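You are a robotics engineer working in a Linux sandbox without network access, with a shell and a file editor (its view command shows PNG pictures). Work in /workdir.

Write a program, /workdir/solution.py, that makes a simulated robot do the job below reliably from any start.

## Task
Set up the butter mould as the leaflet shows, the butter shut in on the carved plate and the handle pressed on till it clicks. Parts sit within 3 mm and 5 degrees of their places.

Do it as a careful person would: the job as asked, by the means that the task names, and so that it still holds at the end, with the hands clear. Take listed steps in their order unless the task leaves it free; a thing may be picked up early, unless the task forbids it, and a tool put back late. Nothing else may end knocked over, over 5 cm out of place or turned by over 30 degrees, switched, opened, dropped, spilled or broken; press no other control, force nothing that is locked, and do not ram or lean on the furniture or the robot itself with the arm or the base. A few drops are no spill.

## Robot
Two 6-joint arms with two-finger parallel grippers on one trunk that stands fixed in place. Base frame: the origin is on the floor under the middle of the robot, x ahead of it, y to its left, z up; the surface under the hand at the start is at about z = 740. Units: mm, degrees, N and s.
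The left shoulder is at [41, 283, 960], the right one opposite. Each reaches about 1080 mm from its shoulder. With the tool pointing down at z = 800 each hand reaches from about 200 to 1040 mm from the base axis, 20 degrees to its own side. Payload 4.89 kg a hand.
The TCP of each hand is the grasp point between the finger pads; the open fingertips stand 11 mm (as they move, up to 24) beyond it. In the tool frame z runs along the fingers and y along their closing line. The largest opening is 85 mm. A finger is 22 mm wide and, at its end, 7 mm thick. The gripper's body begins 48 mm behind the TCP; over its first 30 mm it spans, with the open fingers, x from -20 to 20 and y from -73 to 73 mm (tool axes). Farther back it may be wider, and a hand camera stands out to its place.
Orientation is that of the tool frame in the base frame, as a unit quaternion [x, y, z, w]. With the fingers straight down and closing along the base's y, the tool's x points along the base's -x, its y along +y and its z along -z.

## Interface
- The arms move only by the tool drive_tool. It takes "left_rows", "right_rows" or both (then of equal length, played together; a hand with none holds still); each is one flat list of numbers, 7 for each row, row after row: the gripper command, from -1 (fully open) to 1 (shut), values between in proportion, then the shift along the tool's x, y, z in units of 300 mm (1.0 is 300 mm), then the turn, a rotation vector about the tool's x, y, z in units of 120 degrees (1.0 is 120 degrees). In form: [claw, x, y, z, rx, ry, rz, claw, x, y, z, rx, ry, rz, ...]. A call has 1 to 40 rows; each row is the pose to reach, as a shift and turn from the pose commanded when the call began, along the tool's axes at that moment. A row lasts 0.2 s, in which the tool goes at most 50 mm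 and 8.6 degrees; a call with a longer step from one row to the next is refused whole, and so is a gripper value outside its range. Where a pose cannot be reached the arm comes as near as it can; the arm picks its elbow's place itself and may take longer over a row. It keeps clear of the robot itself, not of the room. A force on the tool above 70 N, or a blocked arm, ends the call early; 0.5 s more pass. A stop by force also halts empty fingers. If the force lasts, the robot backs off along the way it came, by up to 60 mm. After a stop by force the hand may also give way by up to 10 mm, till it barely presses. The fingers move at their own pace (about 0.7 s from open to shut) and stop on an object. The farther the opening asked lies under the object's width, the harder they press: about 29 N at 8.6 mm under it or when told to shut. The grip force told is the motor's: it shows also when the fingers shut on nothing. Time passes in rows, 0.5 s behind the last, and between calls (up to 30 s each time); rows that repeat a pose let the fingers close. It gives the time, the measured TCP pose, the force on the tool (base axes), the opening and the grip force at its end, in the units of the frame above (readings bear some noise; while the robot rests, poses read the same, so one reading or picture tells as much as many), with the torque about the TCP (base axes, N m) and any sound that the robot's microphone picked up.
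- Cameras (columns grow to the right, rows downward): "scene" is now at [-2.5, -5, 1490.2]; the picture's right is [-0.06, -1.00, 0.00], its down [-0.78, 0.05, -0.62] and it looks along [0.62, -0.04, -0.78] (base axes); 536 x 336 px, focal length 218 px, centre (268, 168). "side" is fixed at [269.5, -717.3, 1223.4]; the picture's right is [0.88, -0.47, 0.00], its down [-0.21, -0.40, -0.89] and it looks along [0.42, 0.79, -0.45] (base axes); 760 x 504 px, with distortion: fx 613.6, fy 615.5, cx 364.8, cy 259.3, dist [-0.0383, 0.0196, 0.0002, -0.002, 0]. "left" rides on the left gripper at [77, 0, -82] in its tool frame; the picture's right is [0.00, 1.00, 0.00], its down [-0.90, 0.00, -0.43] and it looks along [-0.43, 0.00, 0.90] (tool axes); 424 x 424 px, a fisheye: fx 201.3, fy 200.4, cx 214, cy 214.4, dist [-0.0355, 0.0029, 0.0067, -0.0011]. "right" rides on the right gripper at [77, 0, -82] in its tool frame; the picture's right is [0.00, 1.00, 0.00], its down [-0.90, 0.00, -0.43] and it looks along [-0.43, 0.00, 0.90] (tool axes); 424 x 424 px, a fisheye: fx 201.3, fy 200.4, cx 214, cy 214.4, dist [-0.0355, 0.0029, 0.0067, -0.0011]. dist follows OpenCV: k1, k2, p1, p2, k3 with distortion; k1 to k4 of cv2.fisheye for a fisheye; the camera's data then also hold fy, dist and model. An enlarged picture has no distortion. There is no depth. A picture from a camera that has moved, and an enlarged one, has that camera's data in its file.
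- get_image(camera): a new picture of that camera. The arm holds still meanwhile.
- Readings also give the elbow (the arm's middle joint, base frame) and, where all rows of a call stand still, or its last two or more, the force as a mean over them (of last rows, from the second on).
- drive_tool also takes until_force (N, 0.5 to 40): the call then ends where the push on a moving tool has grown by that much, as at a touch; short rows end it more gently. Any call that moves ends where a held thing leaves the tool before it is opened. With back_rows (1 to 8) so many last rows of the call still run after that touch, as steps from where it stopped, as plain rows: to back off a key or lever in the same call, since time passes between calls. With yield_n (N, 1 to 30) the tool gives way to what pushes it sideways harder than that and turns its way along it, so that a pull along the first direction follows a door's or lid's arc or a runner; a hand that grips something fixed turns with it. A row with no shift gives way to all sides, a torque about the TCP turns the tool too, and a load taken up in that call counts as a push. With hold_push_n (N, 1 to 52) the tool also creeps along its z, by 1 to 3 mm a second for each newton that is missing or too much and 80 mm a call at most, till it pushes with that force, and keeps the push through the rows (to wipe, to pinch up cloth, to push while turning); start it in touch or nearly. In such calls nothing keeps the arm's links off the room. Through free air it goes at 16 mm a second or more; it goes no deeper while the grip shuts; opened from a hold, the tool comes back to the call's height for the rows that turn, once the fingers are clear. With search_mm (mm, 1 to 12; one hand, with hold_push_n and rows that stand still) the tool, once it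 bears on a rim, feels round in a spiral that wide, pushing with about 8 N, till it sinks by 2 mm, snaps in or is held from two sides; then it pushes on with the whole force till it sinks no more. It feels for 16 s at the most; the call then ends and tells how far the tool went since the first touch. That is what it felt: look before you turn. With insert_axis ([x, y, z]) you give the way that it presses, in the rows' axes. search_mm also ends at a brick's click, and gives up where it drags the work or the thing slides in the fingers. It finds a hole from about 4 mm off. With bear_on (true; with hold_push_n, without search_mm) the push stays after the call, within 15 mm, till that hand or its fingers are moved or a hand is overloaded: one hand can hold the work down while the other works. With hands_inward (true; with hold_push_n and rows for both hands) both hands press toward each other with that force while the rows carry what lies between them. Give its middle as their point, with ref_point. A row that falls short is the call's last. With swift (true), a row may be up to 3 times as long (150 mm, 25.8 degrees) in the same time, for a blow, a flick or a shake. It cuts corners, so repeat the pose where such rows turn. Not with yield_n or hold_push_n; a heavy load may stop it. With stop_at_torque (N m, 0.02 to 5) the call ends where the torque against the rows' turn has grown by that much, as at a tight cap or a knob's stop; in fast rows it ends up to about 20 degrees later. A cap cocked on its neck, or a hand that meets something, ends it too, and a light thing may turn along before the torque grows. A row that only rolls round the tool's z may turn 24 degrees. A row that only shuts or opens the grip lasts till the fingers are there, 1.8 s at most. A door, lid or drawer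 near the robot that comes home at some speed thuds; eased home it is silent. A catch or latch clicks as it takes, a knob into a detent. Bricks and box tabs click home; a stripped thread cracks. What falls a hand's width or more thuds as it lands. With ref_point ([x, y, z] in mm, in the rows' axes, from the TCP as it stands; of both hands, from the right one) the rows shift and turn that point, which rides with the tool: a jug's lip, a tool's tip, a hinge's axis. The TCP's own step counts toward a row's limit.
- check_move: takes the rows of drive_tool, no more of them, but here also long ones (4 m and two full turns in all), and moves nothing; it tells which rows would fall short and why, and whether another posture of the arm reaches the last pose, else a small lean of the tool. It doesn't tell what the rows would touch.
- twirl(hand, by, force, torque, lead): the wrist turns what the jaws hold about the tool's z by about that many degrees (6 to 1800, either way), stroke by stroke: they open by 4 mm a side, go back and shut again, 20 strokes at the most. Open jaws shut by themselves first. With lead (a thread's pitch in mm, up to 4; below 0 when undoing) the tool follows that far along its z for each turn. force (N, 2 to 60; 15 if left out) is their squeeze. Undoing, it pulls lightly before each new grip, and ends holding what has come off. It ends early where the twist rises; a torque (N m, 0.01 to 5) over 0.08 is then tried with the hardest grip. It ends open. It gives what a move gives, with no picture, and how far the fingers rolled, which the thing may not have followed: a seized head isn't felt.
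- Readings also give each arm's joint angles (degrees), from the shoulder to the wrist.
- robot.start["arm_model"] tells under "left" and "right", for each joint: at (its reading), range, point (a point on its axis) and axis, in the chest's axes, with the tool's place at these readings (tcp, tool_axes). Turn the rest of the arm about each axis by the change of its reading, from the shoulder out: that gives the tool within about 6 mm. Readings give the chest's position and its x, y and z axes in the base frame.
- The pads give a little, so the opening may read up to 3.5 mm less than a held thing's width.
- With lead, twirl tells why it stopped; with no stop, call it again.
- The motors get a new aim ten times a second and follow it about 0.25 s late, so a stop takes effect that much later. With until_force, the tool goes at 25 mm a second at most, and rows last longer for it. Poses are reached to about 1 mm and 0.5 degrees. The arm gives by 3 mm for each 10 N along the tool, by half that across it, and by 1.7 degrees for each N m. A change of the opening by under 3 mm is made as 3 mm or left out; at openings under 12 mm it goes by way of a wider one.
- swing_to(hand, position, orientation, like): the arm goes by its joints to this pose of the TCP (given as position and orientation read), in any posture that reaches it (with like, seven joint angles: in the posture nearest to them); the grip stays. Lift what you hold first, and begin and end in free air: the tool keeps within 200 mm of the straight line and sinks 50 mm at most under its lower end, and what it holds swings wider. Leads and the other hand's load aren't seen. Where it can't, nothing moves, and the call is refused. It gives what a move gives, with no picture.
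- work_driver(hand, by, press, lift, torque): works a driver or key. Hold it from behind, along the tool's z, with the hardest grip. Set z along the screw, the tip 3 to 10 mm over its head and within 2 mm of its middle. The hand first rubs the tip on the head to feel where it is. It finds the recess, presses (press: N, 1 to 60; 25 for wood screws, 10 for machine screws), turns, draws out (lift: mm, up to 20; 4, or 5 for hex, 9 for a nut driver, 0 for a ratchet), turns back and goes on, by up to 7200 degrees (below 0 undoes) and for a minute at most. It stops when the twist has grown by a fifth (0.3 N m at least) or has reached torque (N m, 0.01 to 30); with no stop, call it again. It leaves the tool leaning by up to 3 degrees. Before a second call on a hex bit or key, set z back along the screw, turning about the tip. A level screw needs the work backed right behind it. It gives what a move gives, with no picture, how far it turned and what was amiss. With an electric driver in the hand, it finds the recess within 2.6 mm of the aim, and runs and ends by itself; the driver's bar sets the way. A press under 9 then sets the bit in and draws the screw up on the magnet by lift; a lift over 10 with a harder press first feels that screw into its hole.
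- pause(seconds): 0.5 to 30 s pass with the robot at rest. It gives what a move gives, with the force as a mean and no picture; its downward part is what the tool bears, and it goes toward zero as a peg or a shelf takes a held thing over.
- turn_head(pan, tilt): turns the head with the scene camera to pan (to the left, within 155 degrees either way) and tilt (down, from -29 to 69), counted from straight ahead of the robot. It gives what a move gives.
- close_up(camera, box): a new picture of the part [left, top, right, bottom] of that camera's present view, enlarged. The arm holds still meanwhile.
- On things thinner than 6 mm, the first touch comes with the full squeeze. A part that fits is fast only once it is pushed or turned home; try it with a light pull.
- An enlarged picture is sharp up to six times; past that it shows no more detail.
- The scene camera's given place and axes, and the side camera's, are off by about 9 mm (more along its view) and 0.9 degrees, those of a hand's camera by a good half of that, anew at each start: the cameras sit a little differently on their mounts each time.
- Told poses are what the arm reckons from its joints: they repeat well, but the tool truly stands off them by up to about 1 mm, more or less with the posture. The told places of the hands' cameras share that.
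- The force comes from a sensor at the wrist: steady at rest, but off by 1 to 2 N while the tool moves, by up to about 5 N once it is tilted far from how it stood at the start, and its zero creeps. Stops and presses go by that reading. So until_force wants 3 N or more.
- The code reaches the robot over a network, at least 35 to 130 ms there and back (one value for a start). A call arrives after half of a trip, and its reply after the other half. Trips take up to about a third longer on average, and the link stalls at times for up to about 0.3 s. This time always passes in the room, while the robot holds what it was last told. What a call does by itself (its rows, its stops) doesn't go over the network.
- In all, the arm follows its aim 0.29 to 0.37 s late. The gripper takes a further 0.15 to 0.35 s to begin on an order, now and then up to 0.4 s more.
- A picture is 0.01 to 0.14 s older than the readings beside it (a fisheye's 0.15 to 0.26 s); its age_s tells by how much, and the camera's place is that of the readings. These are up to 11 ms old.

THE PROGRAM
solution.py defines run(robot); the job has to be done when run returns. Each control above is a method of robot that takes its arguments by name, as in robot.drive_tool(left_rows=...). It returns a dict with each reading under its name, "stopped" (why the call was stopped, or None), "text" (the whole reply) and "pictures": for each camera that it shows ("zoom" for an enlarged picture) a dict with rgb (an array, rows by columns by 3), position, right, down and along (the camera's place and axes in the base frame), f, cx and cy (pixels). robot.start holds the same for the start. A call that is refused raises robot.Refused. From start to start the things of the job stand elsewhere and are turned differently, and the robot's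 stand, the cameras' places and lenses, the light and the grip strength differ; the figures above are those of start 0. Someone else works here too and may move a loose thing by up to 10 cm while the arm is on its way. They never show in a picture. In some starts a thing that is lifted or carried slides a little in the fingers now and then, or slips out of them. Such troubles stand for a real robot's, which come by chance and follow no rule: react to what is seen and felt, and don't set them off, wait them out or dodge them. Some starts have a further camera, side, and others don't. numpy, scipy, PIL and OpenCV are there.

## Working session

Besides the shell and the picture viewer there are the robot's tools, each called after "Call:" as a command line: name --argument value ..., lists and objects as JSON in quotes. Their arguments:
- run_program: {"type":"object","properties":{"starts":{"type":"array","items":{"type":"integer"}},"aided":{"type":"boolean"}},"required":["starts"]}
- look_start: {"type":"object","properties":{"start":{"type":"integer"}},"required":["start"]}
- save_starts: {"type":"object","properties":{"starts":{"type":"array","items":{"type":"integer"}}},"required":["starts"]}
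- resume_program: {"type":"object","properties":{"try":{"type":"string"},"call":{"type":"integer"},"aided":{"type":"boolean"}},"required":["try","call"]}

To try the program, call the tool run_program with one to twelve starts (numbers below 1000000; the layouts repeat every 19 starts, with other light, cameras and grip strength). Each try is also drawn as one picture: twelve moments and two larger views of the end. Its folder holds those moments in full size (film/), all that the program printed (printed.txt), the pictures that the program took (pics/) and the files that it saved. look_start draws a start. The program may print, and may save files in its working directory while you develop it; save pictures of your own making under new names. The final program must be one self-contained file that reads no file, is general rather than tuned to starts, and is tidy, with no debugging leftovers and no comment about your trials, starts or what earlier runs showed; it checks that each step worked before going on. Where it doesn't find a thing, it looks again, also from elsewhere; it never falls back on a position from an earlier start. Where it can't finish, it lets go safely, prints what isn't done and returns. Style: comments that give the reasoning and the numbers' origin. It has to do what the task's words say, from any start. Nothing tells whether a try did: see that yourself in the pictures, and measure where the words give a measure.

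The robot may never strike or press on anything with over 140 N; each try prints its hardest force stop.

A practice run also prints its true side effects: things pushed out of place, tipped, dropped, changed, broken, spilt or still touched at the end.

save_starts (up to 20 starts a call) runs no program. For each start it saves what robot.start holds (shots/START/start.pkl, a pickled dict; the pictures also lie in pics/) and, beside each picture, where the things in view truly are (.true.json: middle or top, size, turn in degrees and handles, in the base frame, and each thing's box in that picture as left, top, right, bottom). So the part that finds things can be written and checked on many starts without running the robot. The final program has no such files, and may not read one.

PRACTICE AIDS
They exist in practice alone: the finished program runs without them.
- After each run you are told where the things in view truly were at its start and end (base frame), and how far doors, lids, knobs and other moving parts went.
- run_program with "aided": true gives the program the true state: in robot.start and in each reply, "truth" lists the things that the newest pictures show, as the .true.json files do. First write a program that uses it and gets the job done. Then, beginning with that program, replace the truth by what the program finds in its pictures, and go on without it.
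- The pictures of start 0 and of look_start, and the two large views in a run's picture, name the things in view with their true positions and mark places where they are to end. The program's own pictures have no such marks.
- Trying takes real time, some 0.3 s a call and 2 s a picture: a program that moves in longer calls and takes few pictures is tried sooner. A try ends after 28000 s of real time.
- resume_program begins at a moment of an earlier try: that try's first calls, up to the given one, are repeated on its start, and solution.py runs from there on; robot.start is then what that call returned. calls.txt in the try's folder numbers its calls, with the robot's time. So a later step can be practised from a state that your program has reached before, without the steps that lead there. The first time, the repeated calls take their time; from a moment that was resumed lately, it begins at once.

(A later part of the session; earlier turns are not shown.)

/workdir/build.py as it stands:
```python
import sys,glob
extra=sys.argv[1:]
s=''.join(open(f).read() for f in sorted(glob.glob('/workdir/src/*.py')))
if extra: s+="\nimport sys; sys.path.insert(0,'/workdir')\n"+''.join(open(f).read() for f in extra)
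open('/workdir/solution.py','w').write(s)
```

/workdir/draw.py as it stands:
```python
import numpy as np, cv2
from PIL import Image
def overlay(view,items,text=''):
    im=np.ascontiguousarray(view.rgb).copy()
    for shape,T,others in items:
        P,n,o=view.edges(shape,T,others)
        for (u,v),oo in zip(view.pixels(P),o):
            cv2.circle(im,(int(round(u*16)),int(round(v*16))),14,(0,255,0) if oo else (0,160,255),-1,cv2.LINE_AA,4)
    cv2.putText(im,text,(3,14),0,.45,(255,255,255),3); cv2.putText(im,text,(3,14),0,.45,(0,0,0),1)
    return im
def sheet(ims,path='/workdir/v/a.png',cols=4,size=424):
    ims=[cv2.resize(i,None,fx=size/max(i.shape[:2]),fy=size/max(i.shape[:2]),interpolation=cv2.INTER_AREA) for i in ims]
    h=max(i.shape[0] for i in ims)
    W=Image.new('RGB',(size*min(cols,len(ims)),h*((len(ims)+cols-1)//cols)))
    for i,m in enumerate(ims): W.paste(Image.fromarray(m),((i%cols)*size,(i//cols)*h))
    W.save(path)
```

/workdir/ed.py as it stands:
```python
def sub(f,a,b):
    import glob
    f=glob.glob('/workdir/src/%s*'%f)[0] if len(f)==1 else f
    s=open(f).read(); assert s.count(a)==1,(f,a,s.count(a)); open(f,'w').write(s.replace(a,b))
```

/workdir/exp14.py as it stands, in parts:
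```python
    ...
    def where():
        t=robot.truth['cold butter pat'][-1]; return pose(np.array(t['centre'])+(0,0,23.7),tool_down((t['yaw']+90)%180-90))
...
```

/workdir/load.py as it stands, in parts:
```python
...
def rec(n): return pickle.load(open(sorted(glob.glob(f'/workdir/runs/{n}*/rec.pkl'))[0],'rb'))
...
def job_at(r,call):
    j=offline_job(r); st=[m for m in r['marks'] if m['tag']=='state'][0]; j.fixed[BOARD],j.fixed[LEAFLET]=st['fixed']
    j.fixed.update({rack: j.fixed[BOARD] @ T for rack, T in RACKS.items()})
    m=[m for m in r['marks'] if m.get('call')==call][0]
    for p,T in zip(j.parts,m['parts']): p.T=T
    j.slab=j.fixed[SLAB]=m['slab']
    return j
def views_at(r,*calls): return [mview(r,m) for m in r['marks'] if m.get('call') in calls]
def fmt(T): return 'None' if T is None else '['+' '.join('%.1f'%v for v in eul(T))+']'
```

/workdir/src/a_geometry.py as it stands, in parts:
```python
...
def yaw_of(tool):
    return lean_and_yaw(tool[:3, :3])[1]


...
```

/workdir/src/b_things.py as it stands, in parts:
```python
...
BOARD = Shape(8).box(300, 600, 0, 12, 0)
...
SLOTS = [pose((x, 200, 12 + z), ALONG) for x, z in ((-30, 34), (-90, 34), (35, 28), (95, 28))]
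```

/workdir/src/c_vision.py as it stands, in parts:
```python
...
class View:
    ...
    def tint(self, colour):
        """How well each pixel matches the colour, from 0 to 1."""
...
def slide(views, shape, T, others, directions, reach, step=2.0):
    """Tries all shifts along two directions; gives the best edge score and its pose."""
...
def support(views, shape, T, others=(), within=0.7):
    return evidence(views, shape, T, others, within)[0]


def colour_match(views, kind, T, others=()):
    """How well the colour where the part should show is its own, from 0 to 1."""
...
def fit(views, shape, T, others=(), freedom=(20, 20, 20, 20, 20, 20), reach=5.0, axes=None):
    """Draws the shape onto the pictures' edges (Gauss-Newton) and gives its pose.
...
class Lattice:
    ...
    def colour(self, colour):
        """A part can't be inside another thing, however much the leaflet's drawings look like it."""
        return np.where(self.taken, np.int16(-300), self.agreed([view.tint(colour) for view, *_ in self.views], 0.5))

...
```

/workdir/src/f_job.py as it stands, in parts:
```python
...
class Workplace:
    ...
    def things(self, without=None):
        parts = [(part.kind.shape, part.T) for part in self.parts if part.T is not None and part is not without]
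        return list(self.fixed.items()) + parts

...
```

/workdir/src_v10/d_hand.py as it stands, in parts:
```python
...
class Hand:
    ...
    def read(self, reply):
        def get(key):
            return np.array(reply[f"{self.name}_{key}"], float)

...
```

```bash
cd /workdir && cat > t69.py <<'E'
exec(open('load.py').read())
r=rec('058_start2154')
ms=[m for m in r['marks'] if 'camera' in m and (62<m['call']<81 or 98<m['call']<170)]
ims=[]
groups=[((65,67),1,0),((76,78,80),1,0),((101,103),1,1),((128,130),2,1),((132,134,136),2,1),((246,248),4,1)]
print([(m['call'],m['tag']) for m in ms])
for cs,i,seat in groups:
    views=views_at(r,*cs)
    if not views: continue
    j=job_at(r,[m['call'] for m in r['marks'] if m.get('call') in cs and 'camera' in m][-1]); p=j.parts[i]; o=j.things(p)
    T=j.slab@p.seat if seat else j.fixed[BOARD]@SLOTS[0]
    T=fit(views,p.kind.shape,slide(views,p.kind.shape,T,o,(X,Y),6)[1],o,reach=3)
    print(cs,len(views),fmt(T),'%.2f %.2f'%(support(views,p.kind.shape,T,o),colour_match(views,p.kind,T,o)))
    ims+=[overlay(views[0],[(p.kind.shape,T,o)],str(cs)),np.uint8(255*np.dstack([views[0].tint(p.kind.colour)]*3))]
sheet(ims,cols=4,size=450)
E
python3 t69.py
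```

```text
[(65, '/find/inspect'), (67, '/find/inspect'), (69, '/find'), (71, '/find'), (73, '/find'), (76, '/find/inspect'), (78, '/find/inspect'), (80, '/find/inspect'), (101, '/find/inspect'), (103, '/find/inspect'), (105, '/find/inspect'), (107, '/find/inspect'), (110, '/pick_up'), (114, '/pick_up/sight_load'), (116, '/insert/sight_load'), (117, '/insert'), (119, '/insert/sight_load'), (120, '/insert'), (123, '/insert/sight_load'), (124, '/insert'), (128, '/find/inspect'), (130, '/find/inspect'), (132, '/find'), (134, '/find'), (136, '/find'), (139, '/find'), (141, '/find'), (143, '/find'), (145, '/find'), (147, '/find'), (149, '/find'), (152, '/find'), (154, '/find'), (156, '/find'), (158, '/find'), (160, '/find'), (162, '/find'), (164, '/find/inspect'), (166, '/find/inspect'), (168, '/find/inspect')]
(65, 67) 2 [654.3 149.5 786.4 0.6 0.1 89.8] 0.96 0.29
(76, 78, 80) 3 [654.5 149.6 786.5 -0.0 0.0 89.7] 0.96 0.30
(101, 103) 2 [663.5 -50.3 800.7 -0.5 -0.1 90.2] 0.94 0.54
(128, 130) 2 [605.0 -50.8 800.3 0.5 0.2 89.8] 0.92 0.21
(132, 134, 136) 3 [604.8 -51.2 800.3 0.4 0.1 89.9] 0.91 0.20
(246, 248) 2 [634.1 1.0 806.3 0.2 0.1 -0.3] 0.97 0.98
```

View /workdir/v/a.png

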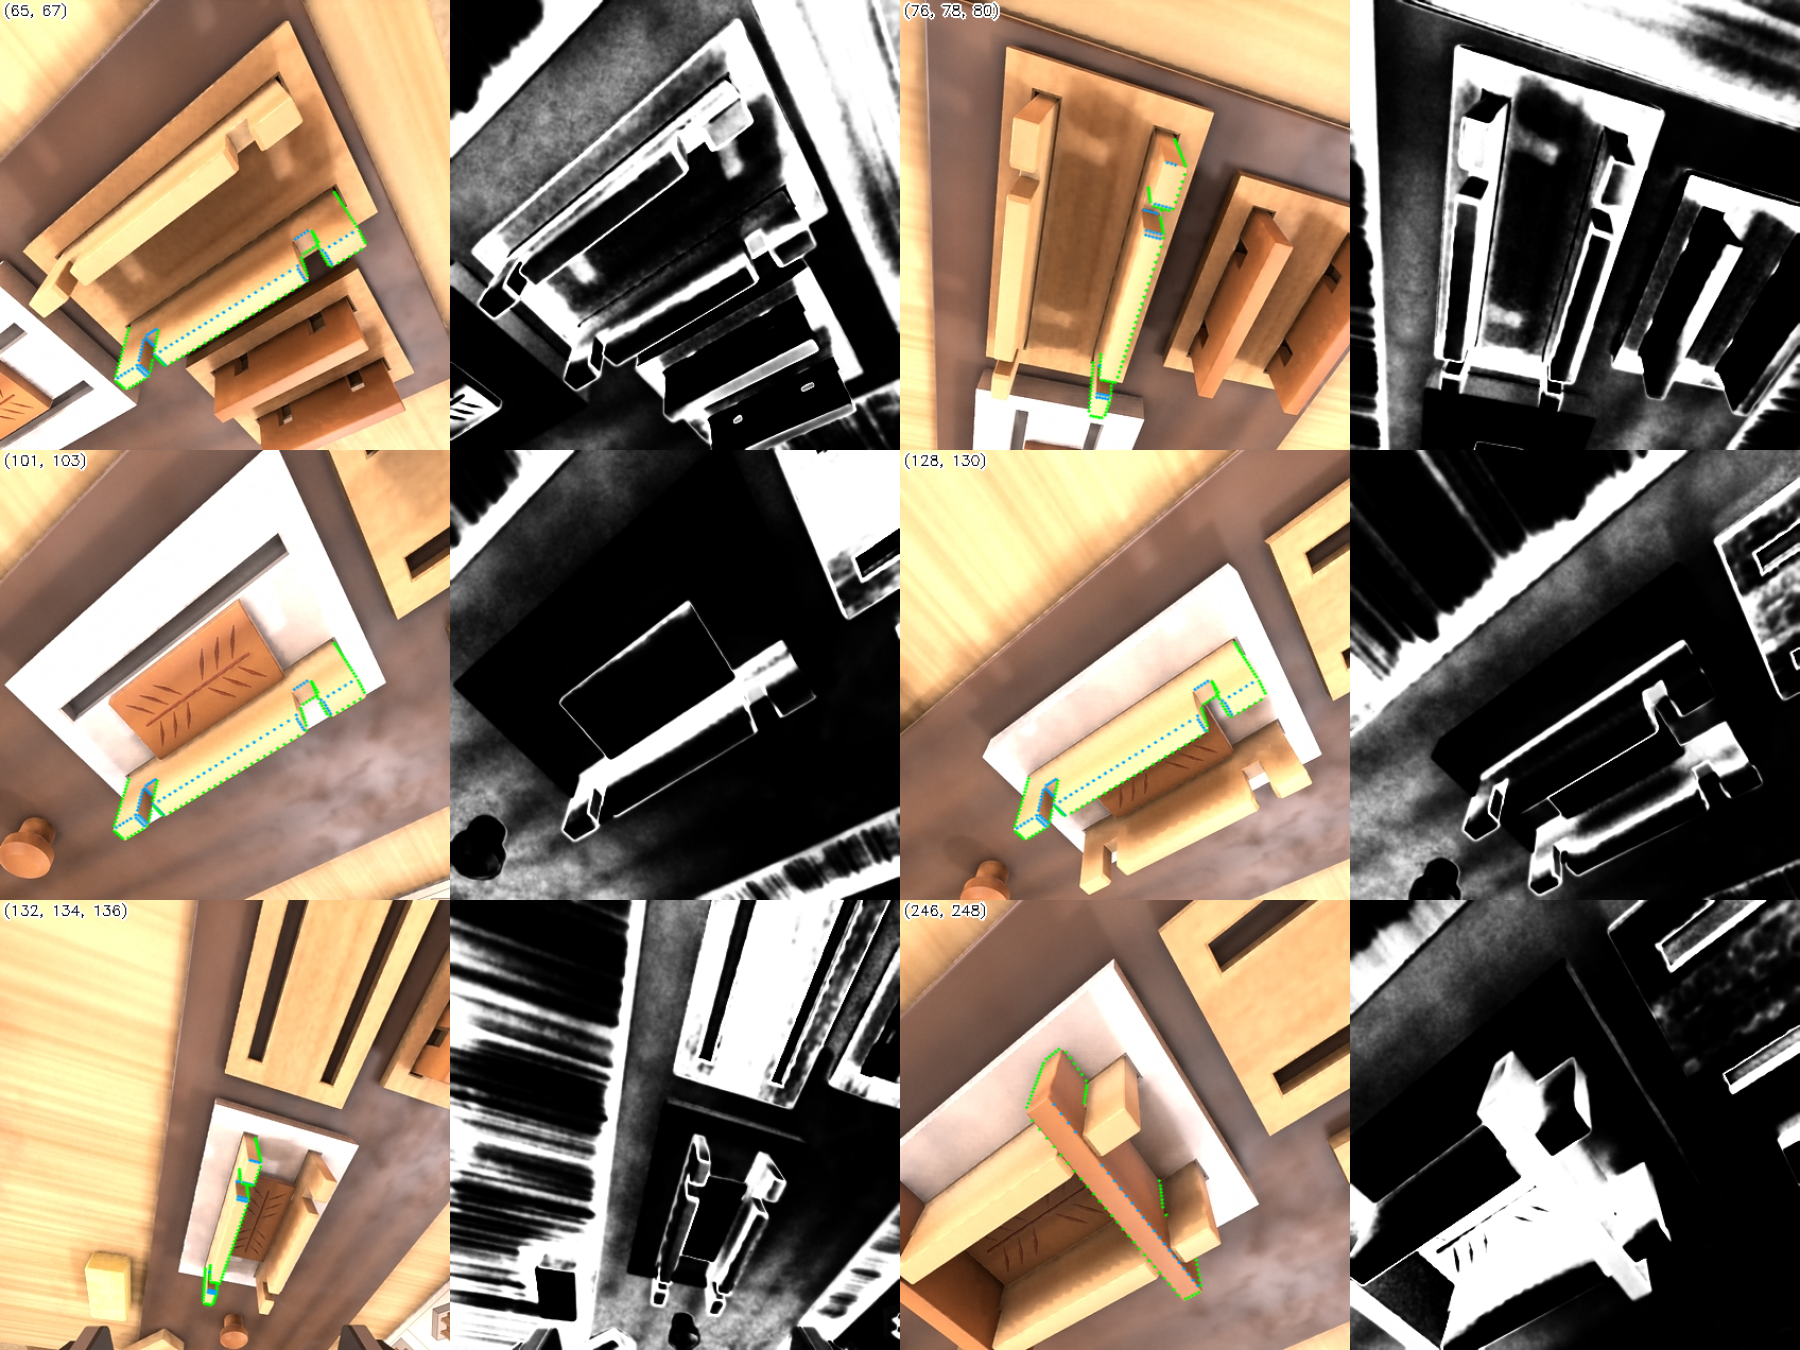

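```bash
cd /workdir && PYTHONPATH=. python3 - <<'E'
from ed import sub
sub('c','''            miss = sum(((value - np.clip''','''            # Where the picture is overexposed, red is the first to be cut off, and may truly be stronger.
            r = np.where(self.rgb[..., 0] > 245, np.maximum(r, g + colour[0][0]), r)
            miss = sum(((value - np.clip''')
sub('d','''            # 12 degrees short of a straight elbow leave 6 mm of reach to spare.
            if (angles is not None and 25 < angles[4] < 155
''','''            # 12 degrees short of a straight elbow leave 6 mm of reach to spare. Near half a turn of yaw,
            # a small correction could send the wrist all the way round.
            if (angles is not None and 25 < angles[4] < 155 and abs(yaw_of(goal)) < 165
''')
E
python3 t69.py | tail -6; cat t12.py; cat t34.py | head -60
```

```text
(65, 67) 2 [654.3 149.5 786.4 0.6 0.1 89.8] 0.96 0.50
(76, 78, 80) 3 [654.5 149.6 786.5 -0.0 0.0 89.7] 0.96 0.71
(101, 103) 2 [663.5 -50.3 800.7 -0.5 -0.1 90.2] 0.94 0.90
(128, 130) 2 [605.0 -50.8 800.3 0.5 0.2 89.8] 0.92 0.93
(132, 134, 136) 3 [604.8 -51.2 800.3 0.4 0.1 89.9] 0.91 0.85
(246, 248) 2 [634.1 1.0 806.3 0.2 0.1 -0.3] 0.97 0.99
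# offline planner test on true layouts
exec(open('load.py').read())
class R: pass
def true_pose(t,kind):
    return pose(t['centre'],turn(Z,t['yaw'])@turn(Y,t['tilt'] if kind.round else 0))
def mkjob(s):
    r=R(); r.start=pickle.load(open(f'shots/{s}/start.pkl','rb')); j=Job(r); tr=truth(s)
    j.furnish(pose(np.array(tr['grooved marble slab']['centre'])+13*Z))
    j.fixed.update({rack: j.fixed[BOARD] @ T for rack, T in RACKS.items()})
    for p,sl in zip(j.parts[1:5],SLOTS): p.T=j.fixed[BOARD]@sl
    for p in j.parts:
        if p.T is None: p.T=true_pose(tr[NAMES[p.kind.name]],p.kind)
    return j,tr
def solve(j,p,verbose=True):
    for k in range(5):
        t0=time.time(); pl=j.planner(p); t=next(pl.transfers(j.hands_for(p.T[:3,3])),None)
        if t is None: print('   ',p.kind.name,'NO PLAN',eul(p.T),round(time.time()-t0)); return
        g=next(pl.goals(t.hand,t.to_seat,t.up,t.held,t.width,t.pick)); pl_=g@inv(t.held)
        if verbose or not t.to_seat or angle(t.pick[:3,2],-Z)>10: print('   ',p.kind.name,t.hand.name,'seat' if t.to_seat else 'to %s up %s'%((g-j.slab)[:2,3].round(),t.up),'roll',t.roll,'w',t.width,t.opening,'lean %.0f>%.0f yaw %.0f>%.0f'%(angle(t.pick[:3,2],-Z),angle(pl_[:3,2],-Z),yaw_of(t.pick),yaw_of(pl_)),'held',t.held[:3,3].round(),'%.0fs'%(time.time()-t0))
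        p.T=g
        if t.to_seat: return
if __name__=='__main__':
  for s in map(int,sys.argv[2:]):
    j,tr=mkjob(s); print(s)
    for p in j.parts:
        solve(j,p,sys.argv[1]=='v'); p.T=j.slab@p.seat; p.done=True
# offline stress: displaced loose parts; planner + looks + routes.   t34.py seed count
import sys
argv=sys.argv; sys.argv=['x']; src=open('t12.py').read().split("if __name__")[0]; exec(src)
def fake(j):
    for h in j.hands:
        def go(*goals,h=h,**k): h.aim=h.pose=goals[-1]
        h.go=go; h.view=lambda *a,**k:1; h.can_follow=lambda *a:True
        h.aim=h.pose=pose((450,h.side*400,1100),DOWN)
def dry(j,p):
    out=[]
    for k in range(6):
        n=len(j.look(p.T[:3,3],np.linalg.norm(p.kind.shape.points,axis=1).max(),ALL_ROUND if p.kind.soft else BEARINGS))
        if n<2: out.append('ONLY %d VIEWS'%n)
        t=j.plan(p); h=t.hand; h.asked=h.gap=t.opening; p.T=p.home=t.pick@t.held
        j.travel(h,backed(t.pick,APPROACH)); h.go(moved(t.pick,LIFT*Z)); h.load,h.held,h.gap,h.asked=p,t.held,t.width,0; p.T=h.aim@h.held
        g=j.carry(h,t.to_seat,t.up); p.T=g; h.load=None; h.asked=h.gap=t.width+RELEASE; h.go(backed(moved(g@inv(t.held),t.to_seat*p.kind.fall*Z),APPROACH))
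        out.append('%s%s r%d l%.0f'%(h.name[0],'S' if t.to_seat else '',t.roll,angle(t.pick[:3,2],-Z)))
        if t.to_seat: return out
    return out+['ENDLESS']
def leaflets():
    d={}
    for s in range(19):
        t=truth(s).get('butter mould leaflet')
        if t: d[s]=t
    return d
def displace(j,p,rng):
    for _ in range(200):
        a=rng.uniform(0,360); d=rng.uniform(30,100); T=moved(p.T,d*turn(Z,a)[:,0]); T=pose(T[:3,3],turn(Z,rng.uniform(-25,25))@T[:3,:3])
        if p.kind is not PRESSER_HANDLE or T[2,2]>0.8: T=pose(T[:3,3],swing(T[:3,2],Z)@T[:3,:3])
        P=apply(T,p.kind.shape.points); B=np.abs(apply(inv(j.fixed[BOARD]),P)[:,:2])-(150,300)
        on=(B.max(1)<0)
        if on.any() and on.mean()<0.8: continue
        T=moved(T,((752 if on.any() else 740)-P[:,2].min())*Z)
        rel=(P-j.slab[:3,3])
        if np.abs(rel[:,1]).max()>320 or rel[:,0].min()<-290 or rel[:,0].max()>330: continue
        if Room([t for t in j.things(p) if t[0] not in(TABLE,BOARD)]).touches(p.kind.shape,T,5): continue
        return T
    return p.T
if __name__=='__main__':
    rng=np.random.default_rng(int(argv[1]))
    for i in range(int(argv[2])):
        s=int(rng.integers(19)) if len(argv)<4 else int(argv[3+i]); j,tr=mkjob(s); fake(j)
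        t=tr.get('butter mould leaflet')
        if t: j.fixed[LEAFLET]=pose((t['centre'][0]-96,t['centre'][1],740),turn(Z,t['yaw']+90))
        for k,p in enumerate(j.parts):
            if k in(0,5,6,7):
                if len(argv)<4: p.T=displace(j,p,rng)
                T=p.T; t0=time.time()
                try: o=dry(j,p)
                except Trouble as e:
                    o=['FAIL',str(e)]
                    for h in j.hands: h.load=None; h.aim=pose((450,h.side*400,1100),DOWN)
                if len(o)>1 or time.time()-t0>15: print(s,p.kind.name,fmt(T),'rel',(T-j.slab)[:2,3].round(),o,'%.0fs'%(time.time()-t0),flush=True)
            p.T=j.slab@p.seat; p.done=True
```

```bash
cd /workdir && head -30 t45.py; head -30 t51.py; (timeout 560 python3 t34.py 0 10 0 1 2 3 4 5 6 7 8 9 > /tmp/o0 2>&1 & timeout 560 python3 t34.py 0 9 10 11 12 13 14 15 16 17 18 > /tmp/o1 2>&1; wait); cat /tmp/o0 /tmp/o1
```

```text
# offline stress: random fallen poses of any part; planner chain incl. shoves.  t45.py seed count
import sys,warnings; warnings.simplefilter('ignore')
av=sys.argv; sys.argv=['x','0','0']; exec(open('t34.py').read().split("if __name__=='__main__':\n    rng")[0])
def fallen(j,p,rng):
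    others=j.things(p); a,b=p.T[:3,3],(j.slab@p.seat)[:3,3]
    for _ in range(500):
        rest=p.kind.rests[rng.integers(len(p.kind.rests))] if rng.random()<.5 else (Y if not p.kind.round else p.kind.rests[2])
        R=turn(Z,rng.uniform(0,360))@swing(rest,Z); c=a+(b-a)*rng.random()+rng.normal(0,45,3)
        T=pose((c[0],c[1],900),R); P=apply(T,p.kind.shape.points); d=900-P[:,2].min()
        for z in np.arange(850,739,-1.0):
            T=pose((c[0],c[1],z+d),R)
            if depth_in(others,apply(T,p.kind.shape.points)).max()>0 or any(depth_in([(p.kind.shape,T)],apply(U,s.points)).max()>0 for s,U in others): break
        T=moved(T,Z*0.8)
        if would_rest(p.kind.shape,T,others,2): return T
def chain(j,p):
    out=[]
    for k in range(8):
        t=j.plan(p)
        if t is None:
            s=next((s for s in j.planner(p).shoves(j.hands_for(p.T[:3,3])) if p.untried(s[1])),None)
            if s is None: return out+['STUCK']
            p.missed+=(s[1],); out.append('shove%s'%s[2].round()); T=moved(p.T,s[2])
            if not sticks_in(p.kind.shape,T,j.things(p)): p.T=T
            continue
        h=t.hand; h.asked=h.gap=t.opening; p.T=p.home=t.pick@t.held; p.missed=()
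        j.travel(h,backed(t.pick,APPROACH)); h.go(moved(t.pick,LIFT*Z)); h.load,h.held,h.gap,h.asked=p,t.held,t.width,0; p.T=h.aim@h.held
        g=j.carry(h,t.to_seat,t.up); p.T=g; h.load=None; h.asked=h.gap=t.width+RELEASE; h.go(backed(moved(g@inv(t.held),t.to_seat*p.kind.fall*Z),APPROACH))
        if not t.to_seat:
            up=resting_side(p.kind,g[2,:3]); R=swing(g[:3,:3]@up,Z)@g[:3,:3]
            if p.kind.round:
# offline stress: random fallen poses of any part; planner chain incl. shoves.  t45.py seed count
import sys,warnings; warnings.simplefilter('ignore')
av=sys.argv; sys.argv=['x','0','0']; exec(open('t34.py').read().split("if __name__=='__main__':\n    rng")[0])
CASES=[(2,6),(9,6),(11,6),(5,5),(16,0),(13,6),(3,6),(3,7),(8,7),(14,7),(13,7),(3,0)]
def fallen(j,p,rng):
    others=j.things(p); a,b=p.T[:3,3],(j.slab@p.seat)[:3,3]
    for _ in range(500):
        rest=p.kind.rests[rng.integers(len(p.kind.rests))] if rng.random()<.6 else Z
        R=turn(Z,rng.uniform(0,360))@swing(rest,Z); c=a+rng.normal(0,25,3)
        T=pose((c[0],c[1],900),R); P=apply(T,p.kind.shape.points); d=900-P[:,2].min()
        for z in np.arange(850,739,-1.0):
            T=pose((c[0],c[1],z+d),R)
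            if depth_in(others,apply(T,p.kind.shape.points)).max()>0 or any(depth_in([(p.kind.shape,T)],apply(U,s.points)).max()>0 for s,U in others): break
        T=moved(T,Z*0.8)
        if would_rest(p.kind.shape,T,others,2): return T
def chain(j,p):
    out=[]
    for k in range(8):
        t=j.plan(p)
        if t is None:
            s=next((s for s in j.planner(p).shoves(j.hands_for(p.T[:3,3])) if p.untried(s[1])),None)
            if s is None: return out+['STUCK']
            p.missed+=(s[1],); out.append('shove%s'%s[2].round()); T=moved(p.T,s[2])
            if not sticks_in(p.kind.shape,T,j.things(p)): p.T=T
            continue
        h=t.hand; h.asked=h.gap=t.opening; p.T=p.home=t.pick@t.held; p.missed=()
        j.travel(h,backed(t.pick,APPROACH)); h.go(moved(t.pick,LIFT*Z)); h.load,h.held,h.gap,h.asked=p,t.held,t.width,0; p.T=h.aim@h.held
        g=j.carry(h,t.to_seat,t.up); p.T=g; h.load=None; h.asked=h.gap=t.width+RELEASE; h.go(backed(moved(g@inv(t.held),t.to_seat*p.kind.fall*Z),APPROACH))
        if not t.to_seat:
            up=resting_side(p.kind,g[2,:3]); R=swing(g[:3,:3]@up,Z)@g[:3,:3]
8 handle [908.0 -224.0 757.0 0.0 76.0 -104.0] rel [ 223. -174.] ['r r0 l26', 'rS r0 l0'] 3s
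14 handle [957.0 -132.0 761.0 180.0 0.0 -36.0] rel [ 272. -132.] ['r r0 l42', 'rS r0 l58'] 5s
18 handle [571.0 97.0 761.0 180.0 0.0 149.0] rel [-164.   -3.] ['r r0 l42', 'lS r0 l58'] 2s
```

```bash
cd /workdir; awk 'length>120{print FILENAME": "FNR}' src/*.py; python3 build.py devrun.py
```

```text
src/f_job.py: 110
```

Call:
run_program --starts '[2187,2190,2065,2138,2058,2059]'

```text
start 2187: the program ran to its end; ended at 681 s after 358 calls; force stops 0; side effects: none; picture: runs/059_start2187/film.png
truly, at the start (base frame, mm): carved plate middle [696.0, -134.0, 761.0], turned 168.0 degrees; long mould side middle [745.0, 250.0, 786.0], turned -90.0 degrees; short mould end middle [870.0, 250.0, 780.0], turned -90.0 degrees; long mould side middle [805.0, 250.0, 786.0], turned -90.0 degrees; short mould end middle [930.0, 250.0, 780.0], turned -90.0 degrees; cold butter pat middle [834.0, -92.0, 769.0], turned 14.0 degrees; mould presser middle [951.0, -215.0, 771.0], turned 180.0 degrees; presser handle middle [895.0, 13.0, 773.0], turned -144.0 degrees; grooved marble slab middle [785.0, 50.0, 765.0], turned -90.0 degrees
truly, at the end (base frame, mm): carved plate middle [785.0, 50.0, 779.0], turned 90.0 degrees; long mould side middle [756.0, 50.0, 800.0], turned -90.0 degrees; short mould end middle [785.0, -1.0, 806.0], turned 0.0 degrees; long mould side middle [814.0, 50.0, 800.0], turned -90.0 degrees; short mould end middle [785.0, 101.0, 806.0], turned 0.0 degrees; cold butter pat middle [784.0, 51.0, 805.0], turned 90.0 degrees; mould presser middle [785.0, 50.0, 841.0], turned -90.0 degrees; presser handle middle [785.0, 50.0, 865.0], turned -148.0 degrees
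truly, parts that move: linen top drawer slides from 0 (shut) to 230 (open) mm: 0 at the start, 0 to 0 on the way, 0 at the end; linen second drawer slides from 0 (shut) to 230 (open) mm: -0 at the start, -0 to -0 on the way, -0 at the end
Looking again, as the long side slipped out of the fingers.
Looking again, as the butter slipped out of the fingers.
Looking again, as the handle is no longer where it was.
The mould is set up and the handle has clicked.

start 2190: the program ran to its end; ended at 649 s after 336 calls; force stops 0; side effects: none; picture: runs/059_start2190/film.png
truly, at the start (base frame, mm): carved plate middle [658.0, -115.0, 761.0], turned 96.0 degrees; long mould side middle [695.0, 300.0, 786.0], turned -90.0 degrees; short mould end middle [820.0, 300.0, 780.0], turned -90.0 degrees; long mould side middle [755.0, 300.0, 786.0], turned -90.0 degrees; short mould end middle [880.0, 300.0, 780.0], turned -90.0 degrees; cold butter pat middle [948.0, -132.0, 764.0], turned 89.0 degrees; mould presser middle [854.0, -35.0, 771.0], turned -106.0 degrees; presser handle middle [855.0, 131.0, 773.0], turned -27.0 degrees; grooved marble slab middle [735.0, 100.0, 765.0], turned -90.0 degrees; butter board middle [785.0, 100.0, 752.0], turned -90.0 degrees
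truly, at the end (base frame, mm): carved plate middle [736.0, 100.0, 779.0], turned 90.0 degrees; long mould side middle [706.0, 100.0, 800.0], turned -90.0 degrees; short mould end middle [735.0, 49.0, 806.0], turned -180.0 degrees; long mould side middle [764.0, 100.0, 800.0], turned -90.0 degrees; short mould end middle [735.0, 151.0, 806.0], turned -180.0 degrees; cold butter pat middle [736.0, 99.0, 805.0], turned -90.0 degrees; mould presser middle [736.0, 100.0, 841.0], turned -90.0 degrees; presser handle middle [736.0, 100.0, 865.0], turned -27.0 degrees
truly, parts that move: linen top drawer slides from 0 (shut) to 230 (open) mm: 0 at the start, 0 to 0 on the way, 0 at the end; linen second drawer slides from 0 (shut) to 230 (open) mm: -0 at the start, -0 to -0 on the way, -0 at the end
Looking again, as the butter slipped out of the fingers.
The mould is set up and the handle has clicked.

start 2065: the program ran to its end; ended at 596 s after 312 calls; force stops 0; side effects: none; picture: runs/059_start2065/film.png
truly, at the start (base frame, mm): carved plate middle [916.0, -208.0, 761.0], turned 125.0 degrees; long mould side middle [745.0, 200.0, 786.0], turned -90.0 degrees; short mould end middle [870.0, 200.0, 780.0], turned -90.0 degrees; long mould side middle [805.0, 200.0, 786.0], turned -90.0 degrees; short mould end middle [930.0, 200.0, 780.0], turned -90.0 degrees; cold butter pat middle [788.0, -168.0, 769.0], turned -152.0 degrees; mould presser middle [921.0, 22.0, 771.0], turned -109.0 degrees; presser handle middle [548.0, -165.0, 758.0], turned -104.0 degrees
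truly, at the end (base frame, mm): carved plate middle [785.0, 0.0, 779.0], turned 90.0 degrees; long mould side middle [756.0, 0.0, 800.0], turned -90.0 degrees; short mould end middle [785.0, -51.0, 806.0], turned 0.0 degrees; long mould side middle [814.0, 0.0, 800.0], turned -90.0 degrees; short mould end middle [785.0, 52.0, 806.0], turned 0.0 degrees; cold butter pat middle [784.0, 2.0, 805.0], turned -90.0 degrees; mould presser middle [785.0, -1.0, 841.0], turned -90.0 degrees; presser handle middle [785.0, -1.0, 865.0], turned -159.0 degrees
truly, parts that move: linen top drawer slides from 0 (shut) to 230 (open) mm: 0 at the start, 0 to 0 on the way, 0 at the end
Looking again, as the carved plate slipped out of the fingers.
The mould is set up and the handle has clicked.

start 2138: the program ran to its end; ended at 548 s after 287 calls; force stops 0; side effects: none; picture: runs/059_start2138/film.png
truly, at the start (base frame, mm): carved plate middle [536.0, -217.0, 761.0], turned 23.0 degrees; long mould side middle [545.0, 250.0, 786.0], turned -90.0 degrees; short mould end middle [670.0, 250.0, 780.0], turned -90.0 degrees; long mould side middle [605.0, 250.0, 786.0], turned -90.0 degrees; short mould end middle [730.0, 250.0, 780.0], turned -90.0 degrees; cold butter pat middle [637.0, -155.0, 769.0], turned -79.0 degrees; mould presser middle [456.0, -73.0, 766.0], turned -66.0 degrees; presser handle middle [777.0, -175.0, 773.0], turned 6.0 degrees; butter board middle [635.0, 50.0, 752.0], turned -90.0 degrees; grooved marble slab middle [585.0, 50.0, 765.0], turned -90.0 degrees
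truly, at the end (base frame, mm): carved plate middle [586.0, 50.0, 779.0], turned 90.0 degrees; long mould side middle [556.0, 49.0, 800.0], turned -90.0 degrees; short mould end middle [585.0, -2.0, 806.0], turned 0.0 degrees; long mould side middle [614.0, 49.0, 800.0], turned -90.0 degrees; short mould end middle [585.0, 100.0, 806.0], turned 0.0 degrees; cold butter pat middle [586.0, 48.0, 805.0], turned -90.0 degrees; mould presser middle [585.0, 50.0, 841.0], turned -90.0 degrees; presser handle middle [585.0, 50.0, 865.0], turned 6.0 degrees
truly, parts that move: linen top drawer slides from 0 (shut) to 230 (open) mm: 0 at the start, 0 to 0 on the way, 0 at the end; linen second drawer slides from 0 (shut) to 230 (open) mm: -0 at the start, -0 to -0 on the way, -0 at the end
The mould is set up and the handle has clicked.

start 2058: the program ran to its end; ended at 771 s after 373 calls; force stops 0; side effects: none; picture: runs/059_start2058/film.png
truly, at the start (base frame, mm): carved plate middle [607.0, -226.0, 761.0], turned -52.0 degrees; long mould side middle [645.0, 250.0, 786.0], turned -90.0 degrees; short mould end middle [770.0, 250.0, 780.0], turned -90.0 degrees; long mould side middle [705.0, 250.0, 786.0], turned -90.0 degrees; short mould end middle [830.0, 250.0, 780.0], turned -90.0 degrees; cold butter pat middle [715.0, -135.0, 769.0], turned -90.0 degrees; mould presser middle [833.0, -40.0, 771.0], turned -98.0 degrees; presser handle middle [829.0, 50.0, 773.0], turned 12.0 degrees; grooved marble slab middle [685.0, 50.0, 765.0], turned -90.0 degrees; butter board middle [735.0, 50.0, 752.0], turned -90.0 degrees
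truly, at the end (base frame, mm): carved plate middle [686.0, 50.0, 779.0], turned -90.0 degrees; long mould side middle [656.0, 50.0, 800.0], turned -90.0 degrees; short mould end middle [685.0, -1.0, 806.0], turned -180.0 degrees; long mould side middle [714.0, 50.0, 800.0], turned -90.0 degrees; short mould end middle [685.0, 101.0, 806.0], turned 180.0 degrees; cold butter pat middle [685.0, 51.0, 805.0], turned -90.0 degrees; mould presser middle [685.0, 50.0, 841.0], turned -90.0 degrees; presser handle middle [685.0, 50.0, 865.0], turned 13.0 degrees
truly, parts that move: linen top drawer slides from 0 (shut) to 230 (open) mm: 0 at the start, 0 to 0 on the way, 0 at the end
Looking again, as the long side slipped out of the fingers.
Looking again, as the long side slipped out of the fingers.
The mould is set up and the handle has clicked.

start 2059: the program ran to its end; ended at 523 s after 288 calls; force stops 0; side effects: none; picture: runs/059_start2059/film.png
truly, at the start (base frame, mm): carved plate middle [749.0, -22.0, 761.0], turned 99.0 degrees; long mould side middle [595.0, 150.0, 786.0], turned -90.0 degrees; short mould end middle [720.0, 150.0, 780.0], turned -90.0 degrees; long mould side middle [655.0, 150.0, 786.0], turned -90.0 degrees; short mould end middle [780.0, 150.0, 780.0], turned -90.0 degrees; cold butter pat middle [492.0, -209.0, 757.0], turned 94.0 degrees; mould presser middle [560.0, -327.0, 771.0], turned 50.0 degrees; presser handle middle [665.0, -235.0, 773.0], turned -34.0 degrees; butter board middle [685.0, -50.0, 752.0], turned -90.0 degrees; grooved marble slab middle [635.0, -50.0, 765.0], turned -90.0 degrees; butter mould leaflet middle [1019.0, -126.0, 873.0], turned -92.0 degrees
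truly, at the end (base frame, mm): carved plate middle [635.0, -50.0, 779.0], turned 90.0 degrees; long mould side middle [606.0, -50.0, 800.0], turned -90.0 degrees; short mould end middle [635.0, -101.0, 806.0], turned 0.0 degrees; long mould side middle [664.0, -50.0, 800.0], turned -90.0 degrees; short mould end middle [635.0, 1.0, 806.0], turned -180.0 degrees; cold butter pat middle [635.0, -49.0, 805.0], turned 90.0 degrees; mould presser middle [634.0, -50.0, 841.0], turned 90.0 degrees; presser handle middle [634.0, -50.0, 865.0], turned -30.0 degrees
truly, parts that move: linen top drawer slides from 0 (shut) to 230 (open) mm: 0 at the start, 0 to 0 on the way, 0 at the end
The mould is set up and the handle has clicked.
```

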